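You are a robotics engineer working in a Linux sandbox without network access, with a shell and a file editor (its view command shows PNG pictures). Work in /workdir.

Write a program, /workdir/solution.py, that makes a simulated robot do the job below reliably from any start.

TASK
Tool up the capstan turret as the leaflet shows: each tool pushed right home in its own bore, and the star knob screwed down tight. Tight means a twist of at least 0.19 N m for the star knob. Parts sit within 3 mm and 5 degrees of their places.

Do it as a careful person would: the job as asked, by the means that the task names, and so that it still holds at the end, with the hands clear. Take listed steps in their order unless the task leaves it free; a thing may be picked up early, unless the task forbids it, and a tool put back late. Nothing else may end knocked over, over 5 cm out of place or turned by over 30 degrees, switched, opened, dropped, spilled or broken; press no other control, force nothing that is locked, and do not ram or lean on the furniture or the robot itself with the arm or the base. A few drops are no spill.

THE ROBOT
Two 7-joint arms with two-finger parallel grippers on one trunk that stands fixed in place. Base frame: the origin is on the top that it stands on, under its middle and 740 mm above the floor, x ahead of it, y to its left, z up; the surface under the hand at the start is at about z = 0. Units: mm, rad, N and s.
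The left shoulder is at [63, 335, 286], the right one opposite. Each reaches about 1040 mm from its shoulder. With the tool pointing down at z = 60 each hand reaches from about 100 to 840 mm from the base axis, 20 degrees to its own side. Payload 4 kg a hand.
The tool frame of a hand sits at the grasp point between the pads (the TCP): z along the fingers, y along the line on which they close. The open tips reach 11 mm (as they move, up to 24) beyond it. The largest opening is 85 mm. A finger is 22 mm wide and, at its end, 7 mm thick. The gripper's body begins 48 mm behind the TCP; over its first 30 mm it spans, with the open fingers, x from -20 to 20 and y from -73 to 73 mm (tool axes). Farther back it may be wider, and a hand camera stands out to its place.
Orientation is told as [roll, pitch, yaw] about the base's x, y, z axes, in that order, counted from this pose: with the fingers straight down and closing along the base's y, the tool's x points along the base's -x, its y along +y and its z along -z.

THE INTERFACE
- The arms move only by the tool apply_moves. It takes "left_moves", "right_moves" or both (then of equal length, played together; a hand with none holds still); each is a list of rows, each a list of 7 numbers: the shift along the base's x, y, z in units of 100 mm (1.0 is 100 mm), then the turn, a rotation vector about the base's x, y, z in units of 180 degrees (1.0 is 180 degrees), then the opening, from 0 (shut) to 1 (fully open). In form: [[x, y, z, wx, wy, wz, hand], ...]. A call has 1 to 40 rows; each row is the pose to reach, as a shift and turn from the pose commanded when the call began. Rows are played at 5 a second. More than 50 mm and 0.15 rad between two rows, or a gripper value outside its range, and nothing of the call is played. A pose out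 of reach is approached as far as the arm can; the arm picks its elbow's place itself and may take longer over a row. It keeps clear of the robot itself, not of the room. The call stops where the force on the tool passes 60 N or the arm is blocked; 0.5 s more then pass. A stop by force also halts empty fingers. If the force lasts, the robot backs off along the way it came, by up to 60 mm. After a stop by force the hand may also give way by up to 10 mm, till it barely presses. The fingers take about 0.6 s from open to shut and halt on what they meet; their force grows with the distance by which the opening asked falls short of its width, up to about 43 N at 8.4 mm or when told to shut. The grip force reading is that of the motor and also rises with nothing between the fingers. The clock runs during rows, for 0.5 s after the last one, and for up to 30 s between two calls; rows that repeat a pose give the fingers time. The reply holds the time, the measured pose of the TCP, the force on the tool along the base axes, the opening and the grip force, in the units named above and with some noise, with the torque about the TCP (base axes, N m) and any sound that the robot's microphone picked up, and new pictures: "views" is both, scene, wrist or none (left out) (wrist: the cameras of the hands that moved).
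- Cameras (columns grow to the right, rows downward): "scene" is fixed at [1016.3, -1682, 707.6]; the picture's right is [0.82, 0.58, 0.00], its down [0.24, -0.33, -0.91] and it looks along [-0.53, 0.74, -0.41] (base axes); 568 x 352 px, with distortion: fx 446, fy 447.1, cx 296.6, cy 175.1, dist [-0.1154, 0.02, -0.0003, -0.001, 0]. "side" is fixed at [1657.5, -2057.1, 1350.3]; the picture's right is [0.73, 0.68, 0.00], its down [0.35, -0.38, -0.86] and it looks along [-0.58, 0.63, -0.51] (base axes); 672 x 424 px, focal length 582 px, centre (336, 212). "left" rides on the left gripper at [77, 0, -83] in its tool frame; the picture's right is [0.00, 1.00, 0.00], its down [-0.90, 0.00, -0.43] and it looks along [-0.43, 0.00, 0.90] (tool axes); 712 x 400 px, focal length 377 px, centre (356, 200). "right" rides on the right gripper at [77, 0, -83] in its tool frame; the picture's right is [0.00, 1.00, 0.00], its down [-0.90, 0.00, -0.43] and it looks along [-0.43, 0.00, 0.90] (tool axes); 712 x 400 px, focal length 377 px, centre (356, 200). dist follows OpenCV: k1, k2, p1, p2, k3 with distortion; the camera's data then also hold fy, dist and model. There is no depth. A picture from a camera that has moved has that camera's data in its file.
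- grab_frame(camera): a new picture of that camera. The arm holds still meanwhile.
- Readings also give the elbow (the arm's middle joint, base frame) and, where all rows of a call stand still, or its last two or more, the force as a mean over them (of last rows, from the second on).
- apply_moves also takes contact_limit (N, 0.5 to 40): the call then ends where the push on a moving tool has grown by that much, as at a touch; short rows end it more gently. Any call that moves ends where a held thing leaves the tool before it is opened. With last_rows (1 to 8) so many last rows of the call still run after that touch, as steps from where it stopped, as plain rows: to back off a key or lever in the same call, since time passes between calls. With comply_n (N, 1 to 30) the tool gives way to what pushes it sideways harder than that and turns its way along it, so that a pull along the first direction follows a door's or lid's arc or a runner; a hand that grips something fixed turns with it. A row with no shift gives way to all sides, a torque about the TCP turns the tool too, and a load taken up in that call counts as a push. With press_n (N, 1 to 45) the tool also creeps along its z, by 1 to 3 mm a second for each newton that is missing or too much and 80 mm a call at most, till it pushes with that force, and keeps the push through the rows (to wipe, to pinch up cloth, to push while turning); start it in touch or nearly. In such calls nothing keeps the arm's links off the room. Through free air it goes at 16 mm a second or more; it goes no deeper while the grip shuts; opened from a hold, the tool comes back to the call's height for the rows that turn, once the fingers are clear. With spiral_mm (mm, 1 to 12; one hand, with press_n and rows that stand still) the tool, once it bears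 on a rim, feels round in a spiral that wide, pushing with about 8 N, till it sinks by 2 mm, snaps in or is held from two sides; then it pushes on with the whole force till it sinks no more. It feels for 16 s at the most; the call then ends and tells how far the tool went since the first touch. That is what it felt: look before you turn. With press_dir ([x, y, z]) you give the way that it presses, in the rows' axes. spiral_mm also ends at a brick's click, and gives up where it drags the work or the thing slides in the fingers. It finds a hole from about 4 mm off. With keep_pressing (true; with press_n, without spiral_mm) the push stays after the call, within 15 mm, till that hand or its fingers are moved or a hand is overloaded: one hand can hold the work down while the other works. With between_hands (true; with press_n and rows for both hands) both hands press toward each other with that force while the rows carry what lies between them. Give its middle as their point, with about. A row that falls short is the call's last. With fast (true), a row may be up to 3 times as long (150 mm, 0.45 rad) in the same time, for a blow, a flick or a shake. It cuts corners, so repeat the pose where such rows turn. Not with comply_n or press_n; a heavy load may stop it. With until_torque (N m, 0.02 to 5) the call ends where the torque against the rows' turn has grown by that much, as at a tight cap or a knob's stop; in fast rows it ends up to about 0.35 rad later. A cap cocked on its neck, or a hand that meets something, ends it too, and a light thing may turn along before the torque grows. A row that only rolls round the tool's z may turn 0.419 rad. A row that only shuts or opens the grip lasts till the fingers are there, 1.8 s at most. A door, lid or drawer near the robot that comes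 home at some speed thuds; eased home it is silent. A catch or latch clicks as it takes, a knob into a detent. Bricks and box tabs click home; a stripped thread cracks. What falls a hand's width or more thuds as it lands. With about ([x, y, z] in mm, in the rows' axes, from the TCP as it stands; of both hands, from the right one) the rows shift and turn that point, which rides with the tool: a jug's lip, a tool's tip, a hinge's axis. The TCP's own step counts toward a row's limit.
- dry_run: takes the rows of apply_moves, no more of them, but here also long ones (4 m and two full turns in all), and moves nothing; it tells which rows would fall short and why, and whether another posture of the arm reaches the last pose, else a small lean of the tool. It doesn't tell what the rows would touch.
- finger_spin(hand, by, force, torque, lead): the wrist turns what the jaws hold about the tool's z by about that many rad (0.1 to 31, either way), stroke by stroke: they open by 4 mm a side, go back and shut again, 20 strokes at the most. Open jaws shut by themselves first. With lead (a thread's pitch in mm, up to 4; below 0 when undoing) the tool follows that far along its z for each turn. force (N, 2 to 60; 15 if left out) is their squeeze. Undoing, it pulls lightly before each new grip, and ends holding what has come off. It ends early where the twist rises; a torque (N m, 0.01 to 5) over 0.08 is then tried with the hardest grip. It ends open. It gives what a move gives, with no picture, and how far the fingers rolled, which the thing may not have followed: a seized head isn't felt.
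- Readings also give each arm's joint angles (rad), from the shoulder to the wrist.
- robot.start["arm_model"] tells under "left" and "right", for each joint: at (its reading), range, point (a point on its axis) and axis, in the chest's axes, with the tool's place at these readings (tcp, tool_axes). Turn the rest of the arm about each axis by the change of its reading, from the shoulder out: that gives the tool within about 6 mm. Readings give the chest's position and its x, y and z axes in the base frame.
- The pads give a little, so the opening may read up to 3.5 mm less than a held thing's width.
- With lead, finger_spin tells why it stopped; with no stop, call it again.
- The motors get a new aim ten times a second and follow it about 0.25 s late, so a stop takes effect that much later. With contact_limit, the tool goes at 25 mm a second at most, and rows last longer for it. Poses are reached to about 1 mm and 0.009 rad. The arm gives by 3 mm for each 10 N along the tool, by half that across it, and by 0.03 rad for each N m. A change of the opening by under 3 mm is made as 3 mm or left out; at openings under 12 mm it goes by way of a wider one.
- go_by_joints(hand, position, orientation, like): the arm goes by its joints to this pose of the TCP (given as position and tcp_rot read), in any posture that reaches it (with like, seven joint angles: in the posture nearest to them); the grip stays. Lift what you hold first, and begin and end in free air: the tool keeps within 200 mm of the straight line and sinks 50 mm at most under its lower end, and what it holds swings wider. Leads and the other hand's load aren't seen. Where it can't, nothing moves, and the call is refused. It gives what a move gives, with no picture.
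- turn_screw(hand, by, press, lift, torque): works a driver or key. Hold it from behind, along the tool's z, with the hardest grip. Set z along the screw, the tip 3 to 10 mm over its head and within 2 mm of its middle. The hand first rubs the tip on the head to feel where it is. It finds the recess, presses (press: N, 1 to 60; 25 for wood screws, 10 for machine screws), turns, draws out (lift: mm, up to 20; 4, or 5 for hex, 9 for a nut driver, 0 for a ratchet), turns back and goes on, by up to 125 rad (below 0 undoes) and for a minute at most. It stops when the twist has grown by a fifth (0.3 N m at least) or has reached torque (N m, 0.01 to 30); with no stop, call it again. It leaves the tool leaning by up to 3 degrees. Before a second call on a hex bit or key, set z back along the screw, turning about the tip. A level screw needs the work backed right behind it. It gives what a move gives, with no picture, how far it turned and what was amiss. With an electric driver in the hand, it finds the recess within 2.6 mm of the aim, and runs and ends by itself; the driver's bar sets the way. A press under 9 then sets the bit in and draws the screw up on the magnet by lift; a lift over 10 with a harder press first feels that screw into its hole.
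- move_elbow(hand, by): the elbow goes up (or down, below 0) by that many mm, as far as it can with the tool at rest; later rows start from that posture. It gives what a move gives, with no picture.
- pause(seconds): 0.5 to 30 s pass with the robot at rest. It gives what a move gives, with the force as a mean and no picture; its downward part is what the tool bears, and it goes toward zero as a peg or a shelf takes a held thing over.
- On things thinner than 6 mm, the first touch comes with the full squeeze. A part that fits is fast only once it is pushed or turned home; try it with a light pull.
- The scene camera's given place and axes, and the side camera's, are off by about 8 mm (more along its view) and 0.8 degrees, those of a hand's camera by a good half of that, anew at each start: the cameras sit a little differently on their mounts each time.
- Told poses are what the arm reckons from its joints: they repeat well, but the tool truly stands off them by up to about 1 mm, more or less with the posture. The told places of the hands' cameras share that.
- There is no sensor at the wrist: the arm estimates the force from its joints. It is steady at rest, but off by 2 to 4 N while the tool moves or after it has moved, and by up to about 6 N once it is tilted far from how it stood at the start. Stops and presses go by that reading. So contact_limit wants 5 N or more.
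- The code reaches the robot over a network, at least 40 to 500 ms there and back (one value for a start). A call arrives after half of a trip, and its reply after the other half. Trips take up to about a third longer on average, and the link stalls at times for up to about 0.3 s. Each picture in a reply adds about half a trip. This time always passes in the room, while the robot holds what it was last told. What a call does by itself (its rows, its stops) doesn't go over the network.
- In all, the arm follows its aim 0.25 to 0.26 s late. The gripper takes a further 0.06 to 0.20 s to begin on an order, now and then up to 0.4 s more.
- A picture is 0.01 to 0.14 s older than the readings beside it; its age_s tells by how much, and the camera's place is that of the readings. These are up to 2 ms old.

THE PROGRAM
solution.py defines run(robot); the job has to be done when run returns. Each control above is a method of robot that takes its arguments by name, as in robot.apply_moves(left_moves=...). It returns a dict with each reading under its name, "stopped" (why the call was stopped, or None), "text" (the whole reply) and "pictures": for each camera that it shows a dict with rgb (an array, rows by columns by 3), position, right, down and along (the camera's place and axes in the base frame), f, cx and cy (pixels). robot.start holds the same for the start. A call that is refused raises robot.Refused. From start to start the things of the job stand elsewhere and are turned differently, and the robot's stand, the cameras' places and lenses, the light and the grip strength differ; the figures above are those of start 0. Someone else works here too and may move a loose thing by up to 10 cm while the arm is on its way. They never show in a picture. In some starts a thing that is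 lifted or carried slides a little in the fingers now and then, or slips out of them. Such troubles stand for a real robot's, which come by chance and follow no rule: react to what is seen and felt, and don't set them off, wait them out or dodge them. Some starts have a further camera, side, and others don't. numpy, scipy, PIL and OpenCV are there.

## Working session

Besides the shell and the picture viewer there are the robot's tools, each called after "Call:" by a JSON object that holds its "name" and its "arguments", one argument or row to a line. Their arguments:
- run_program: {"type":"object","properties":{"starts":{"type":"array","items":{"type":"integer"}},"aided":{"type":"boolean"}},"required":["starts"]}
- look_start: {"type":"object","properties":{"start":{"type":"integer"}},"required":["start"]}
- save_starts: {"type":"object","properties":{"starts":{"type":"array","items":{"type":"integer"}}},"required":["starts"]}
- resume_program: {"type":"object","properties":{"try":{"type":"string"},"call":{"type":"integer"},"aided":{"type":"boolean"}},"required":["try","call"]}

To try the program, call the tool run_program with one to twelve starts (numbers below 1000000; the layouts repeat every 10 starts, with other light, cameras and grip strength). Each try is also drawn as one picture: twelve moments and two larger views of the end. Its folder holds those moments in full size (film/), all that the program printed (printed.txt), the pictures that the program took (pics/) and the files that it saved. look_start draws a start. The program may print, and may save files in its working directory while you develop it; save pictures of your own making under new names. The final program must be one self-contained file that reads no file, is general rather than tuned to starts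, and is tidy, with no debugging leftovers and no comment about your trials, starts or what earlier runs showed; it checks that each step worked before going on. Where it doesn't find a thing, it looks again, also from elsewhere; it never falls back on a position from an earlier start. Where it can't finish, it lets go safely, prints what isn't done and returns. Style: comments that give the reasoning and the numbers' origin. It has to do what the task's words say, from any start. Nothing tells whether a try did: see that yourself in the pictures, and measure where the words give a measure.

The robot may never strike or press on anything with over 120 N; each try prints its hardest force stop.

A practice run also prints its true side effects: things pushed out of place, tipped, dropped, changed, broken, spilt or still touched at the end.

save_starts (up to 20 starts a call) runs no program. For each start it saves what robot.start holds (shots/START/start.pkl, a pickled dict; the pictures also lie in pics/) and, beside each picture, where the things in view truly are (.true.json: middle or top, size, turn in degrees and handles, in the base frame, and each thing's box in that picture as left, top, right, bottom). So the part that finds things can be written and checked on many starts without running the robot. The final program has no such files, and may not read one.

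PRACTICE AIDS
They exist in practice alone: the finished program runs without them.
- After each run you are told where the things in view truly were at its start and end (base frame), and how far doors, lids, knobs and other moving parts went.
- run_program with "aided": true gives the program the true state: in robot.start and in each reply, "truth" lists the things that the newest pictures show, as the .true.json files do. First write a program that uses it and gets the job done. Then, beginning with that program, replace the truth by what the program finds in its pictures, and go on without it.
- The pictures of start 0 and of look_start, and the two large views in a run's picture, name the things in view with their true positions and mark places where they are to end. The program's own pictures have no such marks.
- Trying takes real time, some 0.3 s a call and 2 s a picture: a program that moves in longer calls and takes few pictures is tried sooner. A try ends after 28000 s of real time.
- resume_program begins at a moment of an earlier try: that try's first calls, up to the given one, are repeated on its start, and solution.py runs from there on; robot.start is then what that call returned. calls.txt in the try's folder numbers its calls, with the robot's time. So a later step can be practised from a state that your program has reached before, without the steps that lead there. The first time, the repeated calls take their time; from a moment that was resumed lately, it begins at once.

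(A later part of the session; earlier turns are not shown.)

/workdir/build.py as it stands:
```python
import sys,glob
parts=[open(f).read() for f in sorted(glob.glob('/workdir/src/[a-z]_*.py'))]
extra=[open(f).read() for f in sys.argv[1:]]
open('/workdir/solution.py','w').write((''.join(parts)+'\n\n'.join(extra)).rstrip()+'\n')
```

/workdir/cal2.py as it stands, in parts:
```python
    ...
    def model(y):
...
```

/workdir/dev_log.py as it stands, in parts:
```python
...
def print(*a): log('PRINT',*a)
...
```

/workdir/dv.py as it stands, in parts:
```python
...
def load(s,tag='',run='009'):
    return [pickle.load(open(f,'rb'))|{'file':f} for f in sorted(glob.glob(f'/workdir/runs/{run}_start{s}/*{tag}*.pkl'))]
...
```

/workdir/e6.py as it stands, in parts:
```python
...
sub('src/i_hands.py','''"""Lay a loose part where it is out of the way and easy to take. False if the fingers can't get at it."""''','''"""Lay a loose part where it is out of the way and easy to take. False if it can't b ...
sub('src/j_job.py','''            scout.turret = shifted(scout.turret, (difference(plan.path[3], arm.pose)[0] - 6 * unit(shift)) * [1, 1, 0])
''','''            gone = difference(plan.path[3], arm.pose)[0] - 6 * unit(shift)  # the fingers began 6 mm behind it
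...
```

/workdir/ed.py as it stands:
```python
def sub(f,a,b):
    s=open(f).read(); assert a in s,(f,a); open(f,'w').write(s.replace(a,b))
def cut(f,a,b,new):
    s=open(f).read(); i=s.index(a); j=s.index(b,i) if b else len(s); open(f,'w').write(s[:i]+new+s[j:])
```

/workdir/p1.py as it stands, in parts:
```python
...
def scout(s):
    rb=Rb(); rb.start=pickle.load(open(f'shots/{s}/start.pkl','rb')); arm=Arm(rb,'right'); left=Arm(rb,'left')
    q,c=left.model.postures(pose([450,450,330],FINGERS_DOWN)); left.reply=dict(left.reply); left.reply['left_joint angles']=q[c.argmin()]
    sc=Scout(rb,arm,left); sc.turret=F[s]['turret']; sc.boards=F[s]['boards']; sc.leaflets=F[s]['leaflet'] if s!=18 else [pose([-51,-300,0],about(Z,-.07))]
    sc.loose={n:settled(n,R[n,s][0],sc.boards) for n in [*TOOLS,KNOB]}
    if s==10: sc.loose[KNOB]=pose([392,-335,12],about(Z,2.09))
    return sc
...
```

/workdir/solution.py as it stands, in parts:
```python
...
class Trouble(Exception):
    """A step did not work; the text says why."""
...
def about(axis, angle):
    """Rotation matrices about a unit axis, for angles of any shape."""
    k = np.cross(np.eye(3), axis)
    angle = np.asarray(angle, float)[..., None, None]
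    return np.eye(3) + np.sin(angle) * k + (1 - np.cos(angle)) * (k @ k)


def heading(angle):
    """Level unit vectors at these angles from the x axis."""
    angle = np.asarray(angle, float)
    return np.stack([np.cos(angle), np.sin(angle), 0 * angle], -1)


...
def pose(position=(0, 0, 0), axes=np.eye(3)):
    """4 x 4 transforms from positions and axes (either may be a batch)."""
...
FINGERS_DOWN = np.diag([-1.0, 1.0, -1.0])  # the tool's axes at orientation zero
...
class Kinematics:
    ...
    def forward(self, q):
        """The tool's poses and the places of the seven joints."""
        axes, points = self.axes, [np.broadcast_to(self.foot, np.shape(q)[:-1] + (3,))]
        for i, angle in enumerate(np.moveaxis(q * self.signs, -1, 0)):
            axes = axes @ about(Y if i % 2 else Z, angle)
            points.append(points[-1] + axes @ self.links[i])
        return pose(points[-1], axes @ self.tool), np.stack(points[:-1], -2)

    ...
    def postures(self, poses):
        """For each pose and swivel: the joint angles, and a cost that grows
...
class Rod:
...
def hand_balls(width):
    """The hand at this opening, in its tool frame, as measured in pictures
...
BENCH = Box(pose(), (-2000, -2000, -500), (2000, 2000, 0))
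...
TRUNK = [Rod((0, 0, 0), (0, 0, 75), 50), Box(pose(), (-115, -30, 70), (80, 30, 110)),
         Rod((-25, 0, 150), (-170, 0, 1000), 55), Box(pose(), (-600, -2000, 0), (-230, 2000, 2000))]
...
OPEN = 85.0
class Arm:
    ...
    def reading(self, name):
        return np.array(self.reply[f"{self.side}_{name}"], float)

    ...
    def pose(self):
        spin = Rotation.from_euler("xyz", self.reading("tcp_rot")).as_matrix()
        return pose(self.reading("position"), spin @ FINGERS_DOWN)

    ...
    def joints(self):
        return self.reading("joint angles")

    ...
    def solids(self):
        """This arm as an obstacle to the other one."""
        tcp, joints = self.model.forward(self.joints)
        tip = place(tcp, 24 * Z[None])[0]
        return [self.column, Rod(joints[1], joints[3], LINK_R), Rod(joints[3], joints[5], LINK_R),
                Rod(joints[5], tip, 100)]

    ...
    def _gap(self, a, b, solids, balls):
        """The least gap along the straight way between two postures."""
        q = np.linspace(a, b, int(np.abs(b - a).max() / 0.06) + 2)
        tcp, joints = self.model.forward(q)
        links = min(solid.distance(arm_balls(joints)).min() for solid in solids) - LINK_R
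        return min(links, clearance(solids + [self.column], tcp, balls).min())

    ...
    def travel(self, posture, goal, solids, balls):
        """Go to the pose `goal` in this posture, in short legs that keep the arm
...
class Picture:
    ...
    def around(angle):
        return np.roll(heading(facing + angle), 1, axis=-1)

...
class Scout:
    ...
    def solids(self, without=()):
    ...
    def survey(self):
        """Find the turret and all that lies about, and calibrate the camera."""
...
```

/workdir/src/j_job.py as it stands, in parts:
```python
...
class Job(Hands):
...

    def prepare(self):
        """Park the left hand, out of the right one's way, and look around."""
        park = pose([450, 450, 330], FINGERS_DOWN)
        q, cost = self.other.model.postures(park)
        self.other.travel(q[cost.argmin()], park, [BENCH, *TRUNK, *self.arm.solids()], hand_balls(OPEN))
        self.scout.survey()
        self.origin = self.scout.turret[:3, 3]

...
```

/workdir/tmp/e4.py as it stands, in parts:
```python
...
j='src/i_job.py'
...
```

```bash
cd /workdir && cp solution.py final_v2.py && PYTHONPATH=. python - <<'E'
from ed import sub
sub('src/j_job.py','''    def prepare(self):
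        """Park the left hand, out of the right one's way, and look around."""
        park = pose([450, 450, 330], FINGERS_DOWN)
        q, cost = self.other.model.postures(park)
        self.other.travel(q[cost.argmin()], park, [BENCH, *TRUNK, *self.arm.solids()], hand_balls(OPEN))
        self.scout.survey()
''','''    def park(self):
        """Draw the left hand in, higher than a leaflet, and swing it aside. It is then
        out of the right one's way, and of a fixed camera that stands close by."""
        left = self.other
        for angle in (0, 0.9):
            spot = pose(left.model.shoulder + 250 * heading(angle) + 70 * Z, about(Z, angle) @ FINGERS_DOWN)
            q, cost = left.model.postures(spot)
            left.travel(q[cost.argmin()], spot, [BENCH, *TRUNK, *self.arm.solids()], hand_balls(OPEN))

    def prepare(self):
        self.park()
        self.scout.survey()
''')
E
cat > dev_park.py <<'E'
def run(robot):
    job=Job(robot); job.park()
    print(job.other.reading('position'),job.other.joints,job.other.reading('elbow'),job.other.reply['time_s'])
    raise SystemExit if False else Trouble('dev only')
E
python build.py; awk 'length>112{print FILENAME": "FNR": "length}' solution.py; python - <<'E'
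import pickle,glob,numpy as np
import solution as S
class R:
    class Refused(Exception): pass
    def __init__(s,st): s.start=st; s.n=0; s.qs=[]
    def go_by_joints(s,hand,position,orientation,like):
        s.qs.append(like); return dict(s.start,stopped=None,**{'left_joint angles':like,'left_position':position,'left_tcp_rot':orientation})
for f in sorted(glob.glob('shots/*/start.pkl'))[:20]:
    st=pickle.load(open(f,'rb')); r=R(st); j=S.Job(r); q0=j.other.joints; j.park()
    way=[q0,*map(np.array,r.qs)]
    cams=[S.Rod(np.array(c)-[0,0,1],np.array(c)+[0,0,1],1) for c in [(438,507,481),(484,524,376),(575,487,412),(526,651,519)]]
    g=min(j.other._gap(a,b,cams,S.hand_balls(85)) for a,b in zip(way,way[1:]))
    zs=min(j.other.model.forward(np.linspace(a,b,20))[0][:,2,3].min() for a,b in zip(way,way[1:]))
    print(f,len(r.qs),np.round(r.qs[-1],2),np.round(j.other.reading('position')),round(g),round(zs))
E
```

```text
shots/0/start.pkl 5 [-2.33 -0.34 -0.97  1.81 -0.28  1.53 -2.64] [215. 526. 356.] 40 284
shots/1/start.pkl 5 [-2.33 -0.34 -0.97  1.81 -0.28  1.53 -2.65] [215. 526. 356.] 40 356
shots/10/start.pkl 5 [-2.33 -0.34 -0.97  1.81 -0.28  1.53 -2.64] [215. 526. 356.] 40 303
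shots/11/start.pkl 5 [-2.33 -0.34 -0.97  1.81 -0.28  1.53 -2.65] [215. 526. 356.] 40 356
shots/12/start.pkl 5 [-2.33 -0.34 -0.97  1.81 -0.28  1.53 -2.65] [216. 526. 356.] 40 356
shots/13/start.pkl 5 [-2.33 -0.34 -0.97  1.81 -0.28  1.53 -2.64] [215. 526. 356.] 40 356
shots/14/start.pkl 5 [-2.33 -0.34 -0.97  1.81 -0.28  1.53 -2.64] [215. 526. 356.] 40 356
shots/15/start.pkl 5 [-2.33 -0.34 -0.97  1.81 -0.28  1.53 -2.64] [216. 526. 356.] 40 279
shots/16/start.pkl 5 [-2.33 -0.34 -0.97  1.81 -0.28  1.53 -2.65] [215. 526. 356.] 40 296
shots/17/start.pkl 5 [-2.33 -0.34 -0.97  1.81 -0.28  1.53 -2.65] [215. 526. 356.] 40 346
shots/18/start.pkl 5 [-2.33 -0.34 -0.97  1.81 -0.28  1.53 -2.65] [215. 526. 356.] 40 356
shots/19/start.pkl 5 [-2.33 -0.34 -0.97  1.81 -0.28  1.53 -2.65] [215. 526. 356.] 40 356
shots/2/start.pkl 5 [-2.33 -0.34 -0.97  1.81 -0.28  1.53 -2.64] [215. 526. 356.] 40 296
shots/3/start.pkl 5 [-2.33 -0.34 -0.97  1.81 -0.28  1.53 -2.64] [215. 526. 356.] 40 297
shots/4/start.pkl 5 [-2.33 -0.34 -0.97  1.81 -0.28  1.53 -2.64] [215. 526. 356.] 40 356
shots/5/start.pkl 5 [-2.33 -0.34 -0.97  1.81 -0.28  1.53 -2.65] [215. 526. 356.] 40 250
shots/6/start.pkl 5 [-2.33 -0.34 -0.97  1.81 -0.28  1.53 -2.64] [216. 526. 356.] 40 356
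shots/7/start.pkl 5 [-2.33 -0.34 -0.97  1.81 -0.28  1.53 -2.65] [216. 526. 356.] 40 356
shots/8/start.pkl 5 [-2.33 -0.34 -0.97  1.81 -0.28  1.53 -2.64] [215. 526. 356.] 40 290
shots/9/start.pkl 5 [-2.33 -0.34 -0.97  1.81 -0.28  1.53 -2.64] [215. 526. 356.] 40 356
```

```bash
cd /workdir && PYTHONPATH=. python - <<'E'
from ed import cut
cut('src/j_job.py','    def park(self):','    def prepare(self):','''    def park(self):
        """Draw the left hand in, then swing it aside. That keeps it out of the
        right one's way, and clear of a fixed camera that stands close by."""
        left = self.other
        for angle in (0, 0.9):
            # With these joints the hand hangs 250 mm out and 350 mm up, higher than a leaflet.
            q = np.append([angle, -0.15, 0, 1.9, 0, 1.39] * left.model.signs[:6], left.joints[6])
            left.travel(q, left.model.forward(q)[0], [BENCH, *TRUNK, *self.arm.solids()], hand_balls(OPEN))

''')
E
python build.py; awk 'length>112{print FILENAME": "FNR": "length}' solution.py; python - <<'E'
import pickle,glob,numpy as np
import solution as S
class R:
    class Refused(Exception): pass
    def __init__(s,st): s.start=st; s.qs=[]
    def go_by_joints(s,hand,position,orientation,like):
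        s.qs.append(like); return dict(s.start,stopped=None,**{'left_joint angles':like,'left_position':position,'left_tcp_rot':orientation})
for f in sorted(glob.glob('shots/*/start.pkl'))[:20:2]:
    st=pickle.load(open(f,'rb')); r=R(st); j=S.Job(r); q0=j.other.joints; j.park()
    way=[q0,*map(np.array,r.qs)]
    cams=[S.Rod(np.array(c)-[0,0,1],np.array(c)+[0,0,1],1) for c in [(438,507,481),(484,524,376),(575,487,412),(526,651,519)]]
    g=min(j.other._gap(a,b,cams,S.hand_balls(85)) for a,b in zip(way,way[1:]))
    zs=min(j.other.model.forward(np.linspace(a,b,20))[0][:,2,3].min() for a,b in zip(way,way[1:]))
    print(f,len(r.qs),np.round(r.qs[-1],2),np.round(j.other.reading('position')),round(g),round(zs),np.round(j.other.model.forward(way[-1])[1][3]))
E
diff final_v2.py solution.py
```

```text
shots/0/start.pkl 4 [-0.9  -0.15  0.    1.9   0.    1.39  2.44] [215. 523. 336.] 40 284 [ 17. 284. 702.]
shots/10/start.pkl 4 [-0.9  -0.15  0.    1.9   0.    1.39  2.27] [215. 523. 336.] 40 303 [ 17. 284. 702.]
shots/12/start.pkl 4 [-0.9  -0.15  0.    1.9   0.    1.39  2.38] [215. 523. 336.] 40 336 [ 17. 284. 702.]
shots/14/start.pkl 4 [-0.9  -0.15  0.    1.9   0.    1.39  2.38] [214. 523. 336.] 40 336 [ 17. 284. 702.]
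shots/16/start.pkl 4 [-0.9  -0.15  0.    1.9   0.    1.39  2.52] [215. 523. 336.] 40 296 [ 17. 284. 702.]
shots/18/start.pkl 4 [-0.9  -0.15  0.    1.9   0.    1.39  2.21] [214. 523. 336.] 40 336 [ 17. 284. 702.]
shots/2/start.pkl 4 [-0.9  -0.15  0.    1.9   0.    1.39  2.27] [215. 523. 336.] 40 296 [ 17. 284. 702.]
shots/4/start.pkl 4 [-0.9  -0.15  0.    1.9   0.    1.39  2.41] [215. 522. 337.] 40 337 [ 17. 284. 702.]
shots/6/start.pkl 4 [-0.9  -0.15  0.    1.9   0.    1.39  2.35] [215. 523. 336.] 40 336 [ 17. 284. 702.]
shots/8/start.pkl 4 [-0.9  -0.15  0.    1.9   0.    1.39  2.37] [215. 523. 336.] 40 290 [ 17. 284. 702.]
1958a1959,1967
>     def park(self):
>         """Draw the left hand in, then swing it aside. That keeps it out of the
>         right one's way, and clear of a fixed camera that stands close by."""
>         left = self.other
>         for angle in (0, 0.9):
>             # With these joints the hand hangs 250 mm out and 350 mm up, higher than a leaflet.
>             q = np.append([angle, -0.15, 0, 1.9, 0, 1.39] * left.model.signs[:6], left.joints[6])
>             left.travel(q, left.model.forward(q)[0], [BENCH, *TRUNK, *self.arm.solids()], hand_balls(OPEN))
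> 
1960,1963c1969
<         """Park the left hand, out of the right one's way, and look around."""
<         park = pose([450, 450, 330], FINGERS_DOWN)
<         q, cost = self.other.model.postures(park)
<         self.other.travel(q[cost.argmin()], park, [BENCH, *TRUNK, *self.arm.solids()], hand_balls(OPEN))
---
>         self.park()
```

```bash
cd /workdir && sed -i 's/hangs 250 mm out and 350 mm up/hangs 240 mm out and 335 mm up/' src/j_job.py && python build.py && python -c "import solution" && grep -n "240 mm out" solution.py && grep -n -i "truth\|pickle\|open(\|dev_\|debug" solution.py; md5sum solution.py
```

```text
1964:            # With these joints the hand hangs 240 mm out and 335 mm up, higher than a leaflet.
e1279eacdd266df983898305a7767b78  solution.py
```

Call:
{"name": "run_program", "arguments": {
  "starts": [368,363,360,369,361]
}}

```text
start 368: the program ran to its end; ended at 1158 s after 442 calls; force stops 0; side effects: none; picture: runs/029_start368/film.png
truly, at the start (base frame, mm): capstan turret middle [200.0, -276.0, 49.0], turned 89.0 degrees; stock stop middle [344.0, -442.0, 13.0], turned 172.0 degrees; countersink middle [132.0, -36.0, 26.0], turned -59.0 degrees; drill chuck middle [148.0, -728.0, 29.0], turned 118.0 degrees; tap holder middle [332.0, -100.0, 27.0], turned -143.0 degrees; knurling head middle [245.0, -510.0, 20.0], turned 103.0 degrees; die holder middle [69.0, -138.0, 21.0], turned -163.0 degrees; star knob middle [368.0, 59.0, 14.0], turned -58.0 degrees; turret parts board middle [237.0, -634.0, 8.0], turned 102.0 degrees; turret parts board middle [214.0, -5.0, 8.0], turned 91.0 degrees
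truly, at the end (base frame, mm): capstan turret middle [233.0, -273.0, 49.0], turned 94.0 degrees; stock stop middle [295.0, -328.0, 63.0], turned -26.0 degrees; countersink middle [239.0, -363.0, 64.0], turned -86.0 degrees; drill chuck middle [179.0, -336.0, 63.0], turned -146.0 degrees; tap holder middle [169.0, -266.0, 63.0], turned 154.0 degrees; knurling head middle [231.0, -239.0, 63.0], turned 94.0 degrees; die holder middle [279.0, -269.0, 64.0], turned 34.0 degrees; star knob middle [235.0, -298.0, 101.0], turned 63.0 degrees; brown postal box middle [217.0, 520.0, 2.0], turned 90.0 degrees; brown postal box back wall middle [126.0, 520.0, 2.0], turned to -0.0 degrees (shut 90.0, open 0.0); brown postal box front wall middle [308.0, 520.0, 2.0], turned to -0.0 degrees (shut 90.0, open 0.0); brown postal box right side middle [217.0, 621.0, 2.0], turned to 0.0 degrees (shut 90.0, open 0.0); brown postal box left side middle [217.0, 419.0, 2.0], turned to 0.0 degrees (shut 90.0, open 0.0); brown postal box wall top middle [330.0, 520.0, 2.0], turned to 0.0 degrees (shut 90.0, open 0.0); brown postal box right back ear middle [127.0, 620.0, 2.0], turned to 0.0 degrees (shut 90.0, open 0.0); brown postal box left back ear middle [127.0, 420.0, 2.0], turned to 0.0 degrees (shut 90.0, open 0.0)
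truly, parts that move: brown postal box left front ear turns from 90 (shut) to 0 (open) degrees: 0 at the start, 0 to 0 on the way, 0 at the end; brown postal box left side turns from 90 (shut) to 0 (open) degrees: 0 at the start, 0 to 0 on the way, 0 at the end; brown postal box front wall turns from 90 (shut) to 0 (open) degrees: -0 at the start, -0 to -0 on the way, -0 at the end; brown postal box wall top turns from 90 (shut) to 0 (open) degrees: 0 at the start, 0 to 0 on the way, 0 at the end; brown postal box inner wall turns from 90 (shut) to 0 (open) degrees: 0 at the start, 0 to 0 on the way, 0 at the end; brown postal box left back ear turns from 90 (shut) to 0 (open) degrees: 0 at the start, 0 to 0 on the way, 0 at the end; brown postal box back wall turns from 90 (shut) to 0 (open) degrees: -0 at the start, -0 to -0 on the way, -0 at the end; brown postal box right side turns from 90 (shut) to 0 (open) degrees: 0 at the start, 0 to 0 on the way, 0 at the end
all six tools are home and the star knob is tight

start 363: the program ran to its end; ended at 1427 s after 478 calls; force stops 0; side effects: none; picture: runs/029_start363/film.png
truly, at the start (base frame, mm): capstan turret middle [200.0, -330.0, 49.0], turned 91.0 degrees; stock stop middle [286.0, -570.0, 25.0], turned -17.0 degrees; countersink middle [314.0, 126.0, 16.0], turned 62.0 degrees; drill chuck middle [276.0, -696.0, 29.0], turned -52.0 degrees; tap holder middle [45.0, 141.0, 15.0], turned -122.0 degrees; knurling head middle [323.0, -297.0, 19.0], turned -128.0 degrees; die holder middle [386.0, -23.0, 33.0], turned -157.0 degrees; star knob middle [297.0, 4.0, 25.0], turned 26.0 degrees; turret parts board middle [217.0, -637.0, 8.0], turned 87.0 degrees; turret parts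 board middle [237.0, -8.0, 8.0], turned 93.0 degrees
truly, at the end (base frame, mm): capstan turret middle [236.0, -330.0, 49.0], turned 88.0 degrees; stock stop middle [292.0, -390.0, 64.0], turned -32.0 degrees; countersink middle [233.0, -420.0, 64.0], turned -92.0 degrees; drill chuck middle [176.0, -387.0, 63.0], turned -152.0 degrees; tap holder middle [173.0, -317.0, 63.0], turned 148.0 degrees; knurling head middle [237.0, -296.0, 63.0], turned 88.0 degrees; die holder middle [282.0, -330.0, 64.0], turned 28.0 degrees; star knob middle [235.0, -355.0, 101.0], turned -103.0 degrees; turret parts board middle [217.0, -637.0, 8.0], turned 87.0 degrees; brown postal box middle [217.0, 520.0, 2.0], turned 90.0 degrees; brown postal box back wall middle [126.0, 520.0, 2.0], turned to -0.0 degrees (shut 90.0, open 0.0); brown postal box front wall middle [308.0, 520.0, 2.0], turned to -0.0 degrees (shut 90.0, open 0.0); brown postal box right side middle [217.0, 621.0, 2.0], turned to 0.0 degrees (shut 90.0, open 0.0); brown postal box left side middle [217.0, 419.0, 2.0], turned to 0.0 degrees (shut 90.0, open 0.0); brown postal box wall top middle [330.0, 520.0, 2.0], turned to 0.0 degrees (shut 90.0, open 0.0); brown postal box right back ear middle [127.0, 620.0, 2.0], turned to 0.0 degrees (shut 90.0, open 0.0)
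truly, parts that move: brown postal box left front ear turns from 90 (shut) to 0 (open) degrees: 0 at the start, 0 to 0 on the way, 0 at the end; brown postal box left side turns from 90 (shut) to 0 (open) degrees: 0 at the start, 0 to 0 on the way, 0 at the end; brown postal box front wall turns from 90 (shut) to 0 (open) degrees: -0 at the start, -0 to -0 on the way, -0 at the end; brown postal box wall top turns from 90 (shut) to 0 (open) degrees: 0 at the start, 0 to 0 on the way, 0 at the end; brown postal box inner wall turns from 90 (shut) to 0 (open) degrees: 0 at the start, 0 to 0 on the way, 0 at the end; brown postal box left back ear turns from 90 (shut) to 0 (open) degrees: 0 at the start, 0 to 0 on the way, 0 at the end; brown postal box back wall turns from 90 (shut) to 0 (open) degrees: -0 at the start, -0 to -0 on the way, -0 at the end; brown postal box right side turns from 90 (shut) to 0 (open) degrees: 0 at the start, 0 to 0 on the way, 0 at the end
all six tools are home and the star knob is tight

start 360: the program ran to its end; ended at 1184 s after 455 calls; force stops 0; side effects: none; picture: runs/029_start360/film.png
truly, at the start (base frame, mm): capstan turret middle [222.0, -639.0, 49.0], turned 81.0 degrees; stock stop middle [416.0, -786.0, 13.0], turned -76.0 degrees; countersink middle [345.0, -641.0, 14.0], turned -60.0 degrees; drill chuck middle [57.0, -878.0, 17.0], turned -89.0 degrees; tap holder middle [207.0, -268.0, 27.0], turned -15.0 degrees; knurling head middle [102.0, -1087.0, 19.0], turned -82.0 degrees; die holder middle [389.0, -444.0, 33.0], turned 93.0 degrees; star knob middle [392.0, -335.0, 25.0], turned 120.0 degrees; turret parts board middle [281.0, -369.0, 8.0], turned 85.0 degrees; brown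 postal box left front ear middle [358.0, 70.0, 2.0], turned to 0.0 degrees (shut 90.0, open 0.0); brown postal box inner wall middle [402.0, 170.0, 2.0], turned to 0.0 degrees (shut 90.0, open 0.0); brown postal box left side middle [267.0, 69.0, 2.0], turned to 0.0 degrees (shut 90.0, open 0.0); brown postal box wall top middle [380.0, 170.0, 2.0], turned to 0.0 degrees (shut 90.0, open 0.0); brown postal box front wall middle [358.0, 170.0, 2.0], turned to -0.0 degrees (shut 90.0, open 0.0)
truly, at the end (base frame, mm): capstan turret middle [222.0, -639.0, 49.0], turned 81.0 degrees; stock stop middle [270.0, -706.0, 63.0], turned -39.0 degrees; countersink middle [208.0, -729.0, 63.0], turned -99.0 degrees; drill chuck middle [155.0, -688.0, 63.0], turned -159.0 degrees; tap holder middle [161.0, -618.0, 63.0], turned 141.0 degrees; knurling head middle [227.0, -605.0, 63.0], turned 81.0 degrees; die holder middle [268.0, -645.0, 64.0], turned 21.0 degrees; star knob middle [218.0, -664.0, 101.0], turned 8.0 degrees; turret leaflet middle [-66.0, -661.0, 133.0], turned 94.0 degrees; setting block middle [260.0, 400.0, 10.0], turned 85.0 degrees; slip gauge case middle [160.0, 395.0, 11.0], turned 93.0 degrees; vee block middle [360.0, 390.0, 13.0], turned 96.0 degrees; turret parts board middle [250.0, -979.0, 8.0], turned 83.0 degrees; brown postal box right side middle [267.0, 271.0, 2.0], turned to 0.0 degrees (shut 90.0, open 0.0); brown postal box right front ear middle [358.0, 270.0, 2.0], turned to 0.0 degrees (shut 90.0, open 0.0); brown postal box right lid wing middle [88.0, 261.0, 2.0], turned to 0.0 degrees (shut 90.0, open 0.0)
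truly, parts that move: brown postal box left front ear turns from 90 (shut) to 0 (open) degrees: 0 at the start, 0 to 0 on the way, 0 at the end; brown postal box inner wall turns from 90 (shut) to 0 (open) degrees: 0 at the start, 0 to 0 on the way, 0 at the end; brown postal box left side turns from 90 (shut) to 0 (open) degrees: 0 at the start, 0 to 0 on the way, 0 at the end; brown postal box wall top turns from 90 (shut) to 0 (open) degrees: 0 at the start, 0 to 0 on the way, 0 at the end; brown postal box front wall turns from 90 (shut) to 0 (open) degrees: -0 at the start, -0 to -0 on the way, -0 at the end; brown postal box right front ear turns from 90 (shut) to 0 (open) degrees: 0 at the start, 0 to 0 on the way, 0 at the end; brown postal box right side turns from 90 (shut) to 0 (open) degrees: 0 at the start, 0 to 0 on the way, 0 at the end; brown postal box right lid wing turns from 90 (shut) to 0 (open) degrees: 0 at the start, 0 to 0 on the way, 0 at the end
trying again: the knurling head did not get to its place (stopped in row 4 (right hand): the held thing left the tool; the commanded pose is now the measured one)
all six tools are home and the star knob is tight

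start 369: the program ran to its end; ended at 1290 s after 530 calls; force stops 0; side effects: none; picture: runs/029_start369/film.png
truly, at the start (base frame, mm): capstan turret middle [211.0, -313.0, 49.0], turned 93.0 degrees; stock stop middle [172.0, -609.0, 25.0], turned -170.0 degrees; countersink middle [168.0, -169.0, 14.0], turned -179.0 degrees; drill chuck middle [374.0, -602.0, 29.0], turned -30.0 degrees; tap holder middle [289.0, -141.0, 27.0], turned 29.0 degrees; knurling head middle [70.0, -449.0, 19.0], turned -156.0 degrees; die holder middle [181.0, -71.0, 33.0], turned -152.0 degrees; star knob middle [374.0, 41.0, 18.0], turned 129.0 degrees; turret parts board middle [246.0, -623.0, 8.0], turned 94.0 degrees; turret parts board middle [224.0, -42.0, 8.0], turned 92.0 degrees
truly, at the end (base frame, mm): capstan turret middle [248.0, -313.0, 49.0], turned 94.0 degrees; stock stop middle [311.0, -367.0, 63.0], turned -26.0 degrees; countersink middle [255.0, -403.0, 63.0], turned -86.0 degrees; drill chuck middle [194.0, -376.0, 63.0], turned -146.0 degrees; tap holder middle [184.0, -306.0, 63.0], turned 154.0 degrees; knurling head middle [246.0, -278.0, 63.0], turned 94.0 degrees; die holder middle [294.0, -307.0, 64.0], turned 34.0 degrees; star knob middle [250.0, -338.0, 101.0], turned 22.0 degrees; brown postal box middle [217.0, 520.0, 2.0], turned 90.0 degrees; turret parts board middle [246.0, -623.0, 8.0], turned 94.0 degrees; brown postal box back wall middle [126.0, 520.0, 2.0], turned to -0.0 degrees (shut 90.0, open 0.0); brown postal box front wall middle [308.0, 520.0, 2.0], turned to -0.0 degrees (shut 90.0, open 0.0); brown postal box right side middle [217.0, 621.0, 2.0], turned to 0.0 degrees (shut 90.0,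 open 0.0); brown postal box left side middle [217.0, 419.0, 2.0], turned to 0.0 degrees (shut 90.0, open 0.0); brown postal box right front ear middle [309.0, 620.0, 2.0], turned to 0.0 degrees (shut 90.0, open 0.0); brown postal box left front ear middle [308.0, 420.0, 2.0], turned to 0.0 degrees (shut 90.0, open 0.0)
truly, parts that move: brown postal box left front ear turns from 90 (shut) to 0 (open) degrees: 0 at the start, 0 to 0 on the way, 0 at the end; brown postal box left side turns from 90 (shut) to 0 (open) degrees: 0 at the start, 0 to 0 on the way, 0 at the end; brown postal box front wall turns from 90 (shut) to 0 (open) degrees: -0 at the start, -0 to -0 on the way, -0 at the end; brown postal box inner wall turns from 90 (shut) to 0 (open) degrees: 0 at the start, 0 to 0 on the way, 0 at the end; brown postal box back wall turns from 90 (shut) to 0 (open) degrees: -0 at the start, -0 to -0 on the way, -0 at the end; brown postal box right front ear turns from 90 (shut) to 0 (open) degrees: 0 at the start, 0 to 0 on the way, 0 at the end; brown postal box right side turns from 90 (shut) to 0 (open) degrees: 0 at the start, 0 to 0 on the way, 0 at the end; brown postal box wall top turns from 90 (shut) to 0 (open) degrees: 0 at the start, 0 to 0 on the way, 0 at the end
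all six tools are home and the star knob is tight

start 361: the program ran to its end; ended at 1136 s after 395 calls; force stops 0; side effects: none; picture: runs/029_start361/film.png
truly, at the start (base frame, mm): capstan turret middle [221.0, -685.0, 49.0], turned 97.0 degrees; stock stop middle [155.0, -1068.0, 25.0], turned -137.0 degrees; countersink middle [179.0, -362.0, 26.0], turned 23.0 degrees; drill chuck middle [384.0, -746.0, 17.0], turned -60.0 degrees; tap holder middle [430.0, -307.0, 15.0], turned 131.0 degrees; knurling head middle [363.0, -1003.0, 31.0], turned -134.0 degrees; die holder middle [414.0, -484.0, 33.0], turned 29.0 degrees; star knob middle [320.0, -392.0, 25.0], turned 31.0 degrees; brown postal box left front ear middle [358.0, 70.0, 2.0], turned to 0.0 degrees (shut 90.0, open 0.0); turret parts board middle [279.0, -396.0, 8.0], turned 97.0 degrees; brown postal box left side middle [267.0, 69.0, 2.0], turned to 0.0 degrees (shut 90.0, open 0.0); brown postal box inner wall middle [402.0, 170.0, 2.0], turned to 0.0 degrees (shut 90.0, open 0.0); brown postal box wall top middle [380.0, 170.0, 2.0], turned to 0.0 degrees (shut 90.0, open 0.0); brown postal box front wall middle [358.0, 170.0, 2.0], turned to -0.0 degrees (shut 90.0, open 0.0)
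truly, at the end (base frame, mm): capstan turret middle [221.0, -685.0, 49.0], turned 97.0 degrees; stock stop middle [285.0, -737.0, 64.0], turned -23.0 degrees; countersink middle [231.0, -775.0, 63.0], turned -83.0 degrees; drill chuck middle [169.0, -750.0, 63.0], turned -143.0 degrees; tap holder middle [156.0, -681.0, 63.0], turned 157.0 degrees; knurling head middle [216.0, -651.0, 63.0], turned 97.0 degrees; die holder middle [266.0, -678.0, 64.0], turned 37.0 degrees; star knob middle [223.0, -710.0, 101.0], turned -95.0 degrees; setting block middle [260.0, 400.0, 10.0], turned 85.0 degrees; slip gauge case middle [160.0, 395.0, 11.0], turned 93.0 degrees; turret parts board middle [262.0, -989.0, 8.0], turned 81.0 degrees; vee block middle [360.0, 390.0, 13.0], turned 96.0 degrees; brown postal box right back ear middle [177.0, 270.0, 2.0], turned to 0.0 degrees (shut 90.0, open 0.0); brown postal box right side middle [267.0, 271.0, 2.0], turned to 0.0 degrees (shut 90.0, open 0.0); brown postal box right lid wing middle [88.0, 261.0, 2.0], turned to 0.0 degrees (shut 90.0, open 0.0); brown postal box right front ear middle [358.0, 270.0, 2.0], turned to 0.0 degrees (shut 90.0, open 0.0)
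truly, parts that move: brown postal box left front ear turns from 90 (shut) to 0 (open) degrees: 0 at the start, 0 to 0 on the way, 0 at the end; brown postal box left side turns from 90 (shut) to 0 (open) degrees: 0 at the start, 0 to 0 on the way, 0 at the end; brown postal box inner wall turns from 90 (shut) to 0 (open) degrees: 0 at the start, 0 to 0 on the way, 0 at the end; brown postal box wall top turns from 90 (shut) to 0 (open) degrees: 0 at the start, 0 to 0 on the way, 0 at the end; brown postal box front wall turns from 90 (shut) to 0 (open) degrees: -0 at the start, -0 to -0 on the way, -0 at the end; brown postal box right front ear turns from 90 (shut) to 0 (open) degrees: 0 at the start, 0 to 0 on the way, 0 at the end; brown postal box right side turns from 90 (shut) to 0 (open) degrees: 0 at the start, 0 to 0 on the way, 0 at the end; brown postal box right back ear turns from 90 (shut) to 0 (open) degrees: 0 at the start, 0 to 0 on the way, 0 at the end
all six tools are home and the star knob is tight
```

Call:
{"name": "run_program", "arguments": {
  "starts": [362,364,365,366,367]
}}

```text
start 362: the program ran to its end; ended at 1735 s after 677 calls; force stops 0; side effects: turret stock stop on the floor; picture: runs/030_start362/film.png
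truly, at the start (base frame, mm): capstan turret middle [221.0, -658.0, 49.0], turned 97.0 degrees; stock stop middle [157.0, -1085.0, 17.0], turned -104.0 degrees; countersink middle [359.0, -631.0, 14.0], turned 152.0 degrees; drill chuck middle [306.0, -897.0, 29.0], turned 39.0 degrees; tap holder middle [283.0, -429.0, 27.0], turned -11.0 degrees; knurling head middle [387.0, -1016.0, 31.0], turned -36.0 degrees; die holder middle [344.0, -221.0, 21.0], turned 166.0 degrees; star knob middle [427.0, -378.0, 14.0], turned 172.0 degrees; turret leaflet middle [-81.0, -661.0, 133.0], turned 85.0 degrees; brown postal box left front ear middle [358.0, 70.0, 2.0], turned to 0.0 degrees (shut 90.0, open 0.0); brown postal box left side middle [267.0, 69.0, 2.0], turned to 0.0 degrees (shut 90.0, open 0.0); brown postal box inner wall middle [402.0, 170.0, 2.0], turned to 0.0 degrees (shut 90.0, open 0.0)
truly, at the end (base frame, mm): capstan turret middle [220.0, -658.0, 49.0], turned 97.0 degrees; stock stop middle [500.0, -1687.0, -727.0], turned -149.0 degrees; countersink middle [231.0, -748.0, 63.0], turned -83.0 degrees; drill chuck middle [169.0, -723.0, 63.0], turned -143.0 degrees; tap holder middle [156.0, -654.0, 63.0], turned 157.0 degrees; knurling head middle [216.0, -623.0, 63.0], turned 97.0 degrees; die holder middle [266.0, -651.0, 64.0], turned 37.0 degrees; star knob middle [223.0, -683.0, 101.0], turned -118.0 degrees; turret leaflet middle [-81.0, -661.0, 133.0], turned 85.0 degrees; setting block middle [260.0, 400.0, 10.0], turned 85.0 degrees; slip gauge case middle [160.0, 395.0, 11.0], turned 93.0 degrees; vee block middle [360.0, 390.0, 13.0], turned 96.0 degrees; turret parts board middle [273.0, -364.0, 8.0], turned 83.0 degrees; brown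 postal box right back ear middle [177.0, 270.0, 2.0], turned to 0.0 degrees (shut 90.0, open 0.0); brown postal box right side middle [267.0, 271.0, 2.0], turned to 0.0 degrees (shut 90.0, open 0.0); brown postal box right lid wing middle [88.0, 261.0, 2.0], turned to 0.0 degrees (shut 90.0, open 0.0)
truly, parts that move: brown postal box left front ear turns from 90 (shut) to 0 (open) degrees: 0 at the start, 0 to 0 on the way, 0 at the end; brown postal box left side turns from 90 (shut) to 0 (open) degrees: 0 at the start, 0 to 0 on the way, 0 at the end; brown postal box inner wall turns from 90 (shut) to 0 (open) degrees: 0 at the start, 0 to 0 on the way, 0 at the end; brown postal box wall top turns from 90 (shut) to 0 (open) degrees: 0 at the start, 0 to 0 on the way, 0 at the end; brown postal box front wall turns from 90 (shut) to 0 (open) degrees: -0 at the start, -0 to -0 on the way, -0 at the end; brown postal box right front ear turns from 90 (shut) to 0 (open) degrees: 0 at the start, 0 to 0 on the way, 0 at the end; brown postal box right side turns from 90 (shut) to 0 (open) degrees: 0 at the start, 0 to 0 on the way, 0 at the end; brown postal box right back ear turns from 90 (shut) to 0 (open) degrees: 0 at the start, 0 to 0 on the way, 0 at the end
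trying again: the tap holder did not get to its place (it has slipped)
trying again: the stock stop did not get to its place (stopped in row 4 (right hand): the held thing left the tool; the commanded pose is now the measured one)
trying again: the stock stop is not to be found
trying again: the stock stop is not to be found
trying again: the stock stop is not to be found
trying again: the stock stop is not to be found
trying again: the stock stop is not to be found
trying again: the stock stop is not to be found
not done: stock stop

start 364: the program ran to its end; ended at 928 s after 353 calls; force stops 0; side effects: none; picture: runs/030_start364/film.png
truly, at the start (base frame, mm): capstan turret middle [246.0, -636.0, 49.0], turned 86.0 degrees; stock stop middle [114.0, -765.0, 13.0], turned 121.0 degrees; countersink middle [365.0, -664.0, 14.0], turned -77.0 degrees; drill chuck middle [432.0, -842.0, 17.0], turned -95.0 degrees; tap holder middle [120.0, -588.0, 15.0], turned 46.0 degrees; knurling head middle [411.0, -750.0, 19.0], turned -6.0 degrees; die holder middle [236.0, -438.0, 33.0], turned -121.0 degrees; star knob middle [386.0, -297.0, 25.0], turned 97.0 degrees; turret leaflet middle [-72.0, -632.0, 133.0], turned 83.0 degrees; brown postal box left front ear middle [358.0, 70.0, 2.0], turned to 0.0 degrees (shut 90.0, open 0.0); brown postal box left side middle [267.0, 69.0, 2.0], turned to 0.0 degrees (shut 90.0, open 0.0); brown postal box inner wall middle [402.0, 170.0, 2.0], turned to 0.0 degrees (shut 90.0, open 0.0)
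truly, at the end (base frame, mm): capstan turret middle [246.0, -636.0, 49.0], turned 86.0 degrees; stock stop middle [301.0, -698.0, 63.0], turned -34.0 degrees; countersink middle [240.0, -726.0, 63.0], turned -94.0 degrees; drill chuck middle [184.0, -691.0, 63.0], turned -154.0 degrees; tap holder middle [183.0, -620.0, 63.0], turned 146.0 degrees; knurling head middle [248.0, -601.0, 63.0], turned 86.0 degrees; die holder middle [292.0, -637.0, 64.0], turned 26.0 degrees; star knob middle [244.0, -661.0, 101.0], turned -46.0 degrees; turret leaflet middle [-72.0, -632.0, 133.0], turned 83.0 degrees; turret parts board middle [285.0, -970.0, 8.0], turned 100.0 degrees; brown postal box right side middle [267.0, 271.0, 2.0], turned to 0.0 degrees (shut 90.0, open 0.0); turret parts board middle [277.0, -378.0, 8.0], turned 87.0 degrees; brown postal box right front ear middle [358.0, 270.0, 2.0], turned to 0.0 degrees (shut 90.0, open 0.0)
truly, parts that move: brown postal box left front ear turns from 90 (shut) to 0 (open) degrees: 0 at the start, 0 to 0 on the way, 0 at the end; brown postal box left side turns from 90 (shut) to 0 (open) degrees: 0 at the start, 0 to 0 on the way, 0 at the end; brown postal box inner wall turns from 90 (shut) to 0 (open) degrees: 0 at the start, 0 to 0 on the way, 0 at the end; brown postal box wall top turns from 90 (shut) to 0 (open) degrees: 0 at the start, 0 to 0 on the way, 0 at the end; brown postal box front wall turns from 90 (shut) to 0 (open) degrees: -0 at the start, -0 to -0 on the way, -0 at the end; brown postal box right front ear turns from 90 (shut) to 0 (open) degrees: 0 at the start, 0 to 0 on the way, 0 at the end; brown postal box right side turns from 90 (shut) to 0 (open) degrees: 0 at the start, 0 to 0 on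 the way, 0 at the end; brown postal box back wall turns from 90 (shut) to 0 (open) degrees: -0 at the start, -0 to -0 on the way, -0 at the end
all six tools are home and the star knob is tight

start 365: the program ran to its end; ended at 1216 s after 429 calls; force stops 0; side effects: none; picture: runs/030_start365/film.png
truly, at the start (base frame, mm): capstan turret middle [243.0, -639.0, 49.0], turned 94.0 degrees; stock stop middle [316.0, -953.0, 25.0], turned -176.0 degrees; countersink middle [459.0, -347.0, 14.0], turned 122.0 degrees; drill chuck middle [384.0, -852.0, 29.0], turned -105.0 degrees; tap holder middle [141.0, -236.0, 15.0], turned -118.0 degrees; knurling head middle [395.0, -664.0, 19.0], turned -151.0 degrees; die holder middle [123.0, -566.0, 21.0], turned -39.0 degrees; star knob middle [271.0, -275.0, 25.0], turned 47.0 degrees; turret leaflet middle [-47.0, -686.0, 133.0], turned 91.0 degrees; brown postal box left front ear middle [358.0, 70.0, 2.0], turned to 0.0 degrees (shut 90.0, open 0.0); brown postal box left side middle [267.0, 69.0, 2.0], turned to 0.0 degrees (shut 90.0, open 0.0); brown postal box inner wall middle [402.0, 170.0, 2.0], turned to 0.0 degrees (shut 90.0, open 0.0); brown postal box wall top middle [380.0, 170.0, 2.0], turned to 0.0 degrees (shut 90.0, open 0.0)
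truly, at the end (base frame, mm): capstan turret middle [243.0, -639.0, 49.0], turned 94.0 degrees; stock stop middle [306.0, -694.0, 63.0], turned -26.0 degrees; countersink middle [249.0, -730.0, 63.0], turned -86.0 degrees; drill chuck middle [189.0, -702.0, 63.0], turned -146.0 degrees; tap holder middle [179.0, -632.0, 63.0], turned 154.0 degrees; knurling head middle [241.0, -605.0, 63.0], turned 94.0 degrees; die holder middle [290.0, -634.0, 64.0], turned 34.0 degrees; star knob middle [245.0, -664.0, 101.0], turned -98.0 degrees; turret parts board middle [256.0, -950.0, 8.0], turned 87.0 degrees; turret leaflet middle [-47.0, -686.0, 133.0], turned 91.0 degrees; setting block middle [260.0, 400.0, 10.0], turned 85.0 degrees; slip gauge case middle [160.0, 395.0, 11.0], turned 93.0 degrees; vee block middle [360.0, 390.0, 13.0], turned 96.0 degrees; brown postal box right back ear middle [177.0, 270.0, 2.0], turned to 0.0 degrees (shut 90.0, open 0.0); brown postal box right side middle [267.0, 271.0, 2.0], turned to 0.0 degrees (shut 90.0, open 0.0); brown postal box right lid wing middle [88.0, 261.0, 2.0], turned to 0.0 degrees (shut 90.0, open 0.0)
truly, parts that move: brown postal box left front ear turns from 90 (shut) to 0 (open) degrees: 0 at the start, 0 to 0 on the way, 0 at the end; brown postal box left side turns from 90 (shut) to 0 (open) degrees: 0 at the start, 0 to 0 on the way, 0 at the end; brown postal box inner wall turns from 90 (shut) to 0 (open) degrees: 0 at the start, 0 to 0 on the way, 0 at the end; brown postal box wall top turns from 90 (shut) to 0 (open) degrees: 0 at the start, 0 to 0 on the way, 0 at the end; brown postal box front wall turns from 90 (shut) to 0 (open) degrees: -0 at the start, -0 to -0 on the way, -0 at the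 end; brown postal box right front ear turns from 90 (shut) to 0 (open) degrees: 0 at the start, 0 to 0 on the way, 0 at the end; brown postal box right side turns from 90 (shut) to 0 (open) degrees: 0 at the start, 0 to 0 on the way, 0 at the end; brown postal box right back ear turns from 90 (shut) to 0 (open) degrees: 0 at the start, 0 to 0 on the way, 0 at the end
all six tools are home and the star knob is tight

start 366: the program ran to its end; ended at 1049 s after 395 calls; force stops 0; side effects: none; picture: runs/030_start366/film.png
truly, at the start (base frame, mm): capstan turret middle [221.0, -654.0, 49.0], turned 85.0 degrees; stock stop middle [387.0, -906.0, 25.0], turned 35.0 degrees; countersink middle [182.0, -429.0, 26.0], turned -172.0 degrees; drill chuck middle [350.0, -761.0, 17.0], turned -83.0 degrees; tap holder middle [206.0, -309.0, 27.0], turned 77.0 degrees; knurling head middle [127.0, -917.0, 31.0], turned -34.0 degrees; die holder middle [355.0, -524.0, 21.0], turned 173.0 degrees; star knob middle [396.0, -398.0, 25.0], turned 55.0 degrees; turret leaflet middle [-90.0, -685.0, 133.0], turned 94.0 degrees; brown postal box left front ear middle [358.0, 70.0, 2.0], turned to 0.0 degrees (shut 90.0, open 0.0); brown postal box left side middle [267.0, 69.0, 2.0], turned to 0.0 degrees (shut 90.0, open 0.0); brown postal box inner wall middle [402.0, 170.0, 2.0], turned to 0.0 degrees (shut 90.0, open 0.0)
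truly, at the end (base frame, mm): capstan turret middle [221.0, -654.0, 49.0], turned 85.0 degrees; stock stop middle [274.0, -717.0, 63.0], turned -35.0 degrees; countersink middle [213.0, -744.0, 63.0], turned -95.0 degrees; drill chuck middle [158.0, -707.0, 63.0], turned -155.0 degrees; tap holder middle [159.0, -637.0, 64.0], turned 145.0 degrees; knurling head middle [225.0, -619.0, 63.0], turned 85.0 degrees; die holder middle [268.0, -656.0, 64.0], turned 25.0 degrees; star knob middle [219.0, -679.0, 101.0], turned -77.0 degrees; setting block middle [260.0, 400.0, 10.0], turned 85.0 degrees; slip gauge case middle [160.0, 395.0, 11.0], turned 93.0 degrees; turret parts board middle [256.0, -977.0, 8.0], turned 82.0 degrees; vee block middle [360.0, 390.0, 13.0], turned 96.0 degrees; brown postal box right back ear middle [177.0, 270.0, 2.0], turned to 0.0 degrees (shut 90.0, open 0.0); brown postal box right side middle [267.0, 271.0, 2.0], turned to 0.0 degrees (shut 90.0, open 0.0); turret leaflet middle [-90.0, -685.0, 133.0], turned 94.0 degrees; brown postal box right front ear middle [358.0, 270.0, 2.0], turned to 0.0 degrees (shut 90.0, open 0.0)
truly, parts that move: brown postal box left front ear turns from 90 (shut) to 0 (open) degrees: 0 at the start, 0 to 0 on the way, 0 at the end; brown postal box left side turns from 90 (shut) to 0 (open) degrees: 0 at the start, 0 to 0 on the way, 0 at the end; brown postal box inner wall turns from 90 (shut) to 0 (open) degrees: 0 at the start, 0 to 0 on the way, 0 at the end; brown postal box wall top turns from 90 (shut) to 0 (open) degrees: 0 at the start, 0 to 0 on the way, 0 at the end; brown postal box front wall turns from 90 (shut) to 0 (open) degrees: -0 at the start, -0 to -0 on the way, -0 at the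 end; brown postal box right front ear turns from 90 (shut) to 0 (open) degrees: 0 at the start, 0 to 0 on the way, 0 at the end; brown postal box right side turns from 90 (shut) to 0 (open) degrees: 0 at the start, 0 to 0 on the way, 0 at the end; brown postal box right back ear turns from 90 (shut) to 0 (open) degrees: 0 at the start, 0 to 0 on the way, 0 at the end
trying again: the countersink can't be brought to its place as it is held
all six tools are home and the star knob is tight

start 367: the program ran to its end; ended at 1230 s after 430 calls; force stops 0; side effects: none; picture: runs/030_start367/film.png
truly, at the start (base frame, mm): capstan turret middle [225.0, -695.0, 49.0], turned 99.0 degrees; stock stop middle [229.0, -954.0, 25.0], turned -64.0 degrees; countersink middle [237.0, -461.0, 26.0], turned -40.0 degrees; drill chuck middle [334.0, -792.0, 17.0], turned 97.0 degrees; tap holder middle [316.0, -253.0, 16.0], turned 108.0 degrees; knurling head middle [441.0, -880.0, 19.0], turned -56.0 degrees; die holder middle [185.0, -235.0, 21.0], turned 151.0 degrees; star knob middle [445.0, -363.0, 18.0], turned -114.0 degrees; brown postal box left front ear middle [358.0, 70.0, 2.0], turned to 0.0 degrees (shut 90.0, open 0.0); brown postal box inner wall middle [402.0, 170.0, 2.0], turned to 0.0 degrees (shut 90.0, open 0.0); turret parts board middle [291.0, -401.0, 8.0], turned 96.0 degrees; brown postal box front wall middle [357.0, 170.0, 2.0], turned to -0.0 degrees (shut 90.0, open 0.0); brown postal box left side middle [267.0, 69.0, 2.0], turned to 0.0 degrees (shut 90.0, open 0.0)
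truly, at the end (base frame, mm): capstan turret middle [225.0, -695.0, 49.0], turned 99.0 degrees; stock stop middle [291.0, -745.0, 63.0], turned -21.0 degrees; countersink middle [238.0, -785.0, 63.0], turned -81.0 degrees; drill chuck middle [176.0, -762.0, 63.0], turned -142.0 degrees; tap holder middle [160.0, -693.0, 63.0], turned 159.0 degrees; knurling head middle [220.0, -661.0, 63.0], turned 99.0 degrees; die holder middle [270.0, -687.0, 64.0], turned 39.0 degrees; star knob middle [229.0, -720.0, 101.0], turned 87.0 degrees; setting block middle [260.0, 400.0, 10.0], turned 85.0 degrees; slip gauge case middle [160.0, 395.0, 11.0], turned 93.0 degrees; turret parts board middle [291.0, -401.0, 8.0], turned 96.0 degrees; vee block middle [360.0, 390.0, 13.0], turned 96.0 degrees; turret parts board middle [280.0, -965.0, 8.0], turned 94.0 degrees; brown postal box right back ear middle [177.0, 270.0, 2.0], turned to 0.0 degrees (shut 90.0, open 0.0); brown postal box right side middle [267.0, 271.0, 2.0], turned to 0.0 degrees (shut 90.0, open 0.0); brown postal box right lid wing middle [88.0, 261.0, 2.0], turned to 0.0 degrees (shut 90.0, open 0.0)
truly, parts that move: brown postal box left front ear turns from 90 (shut) to 0 (open) degrees: 0 at the start, 0 to 0 on the way, 0 at the end; brown postal box inner wall turns from 90 (shut) to 0 (open) degrees: 0 at the start, 0 to 0 on the way, 0 at the end; brown postal box front wall turns from 90 (shut) to 0 (open) degrees: -0 at the start, -0 to -0 on the way, -0 at the end; brown postal box left side turns from 90 (shut) to 0 (open) degrees: 0 at the start, 0 to 0 on the way, 0 at the end; brown postal box right side turns from 90 (shut) to 0 (open) degrees: 0 at the start, 0 to 0 on the way, 0 at the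 end; brown postal box right back ear turns from 90 (shut) to 0 (open) degrees: 0 at the start, 0 to 0 on the way, 0 at the end; brown postal box right lid wing turns from 90 (shut) to 0 (open) degrees: 0 at the start, 0 to 0 on the way, 0 at the end; brown postal box left back ear turns from 90 (shut) to 0 (open) degrees: 0 at the start, 0 to 0 on the way, 0 at the end
all six tools are home and the star knob is tight
```

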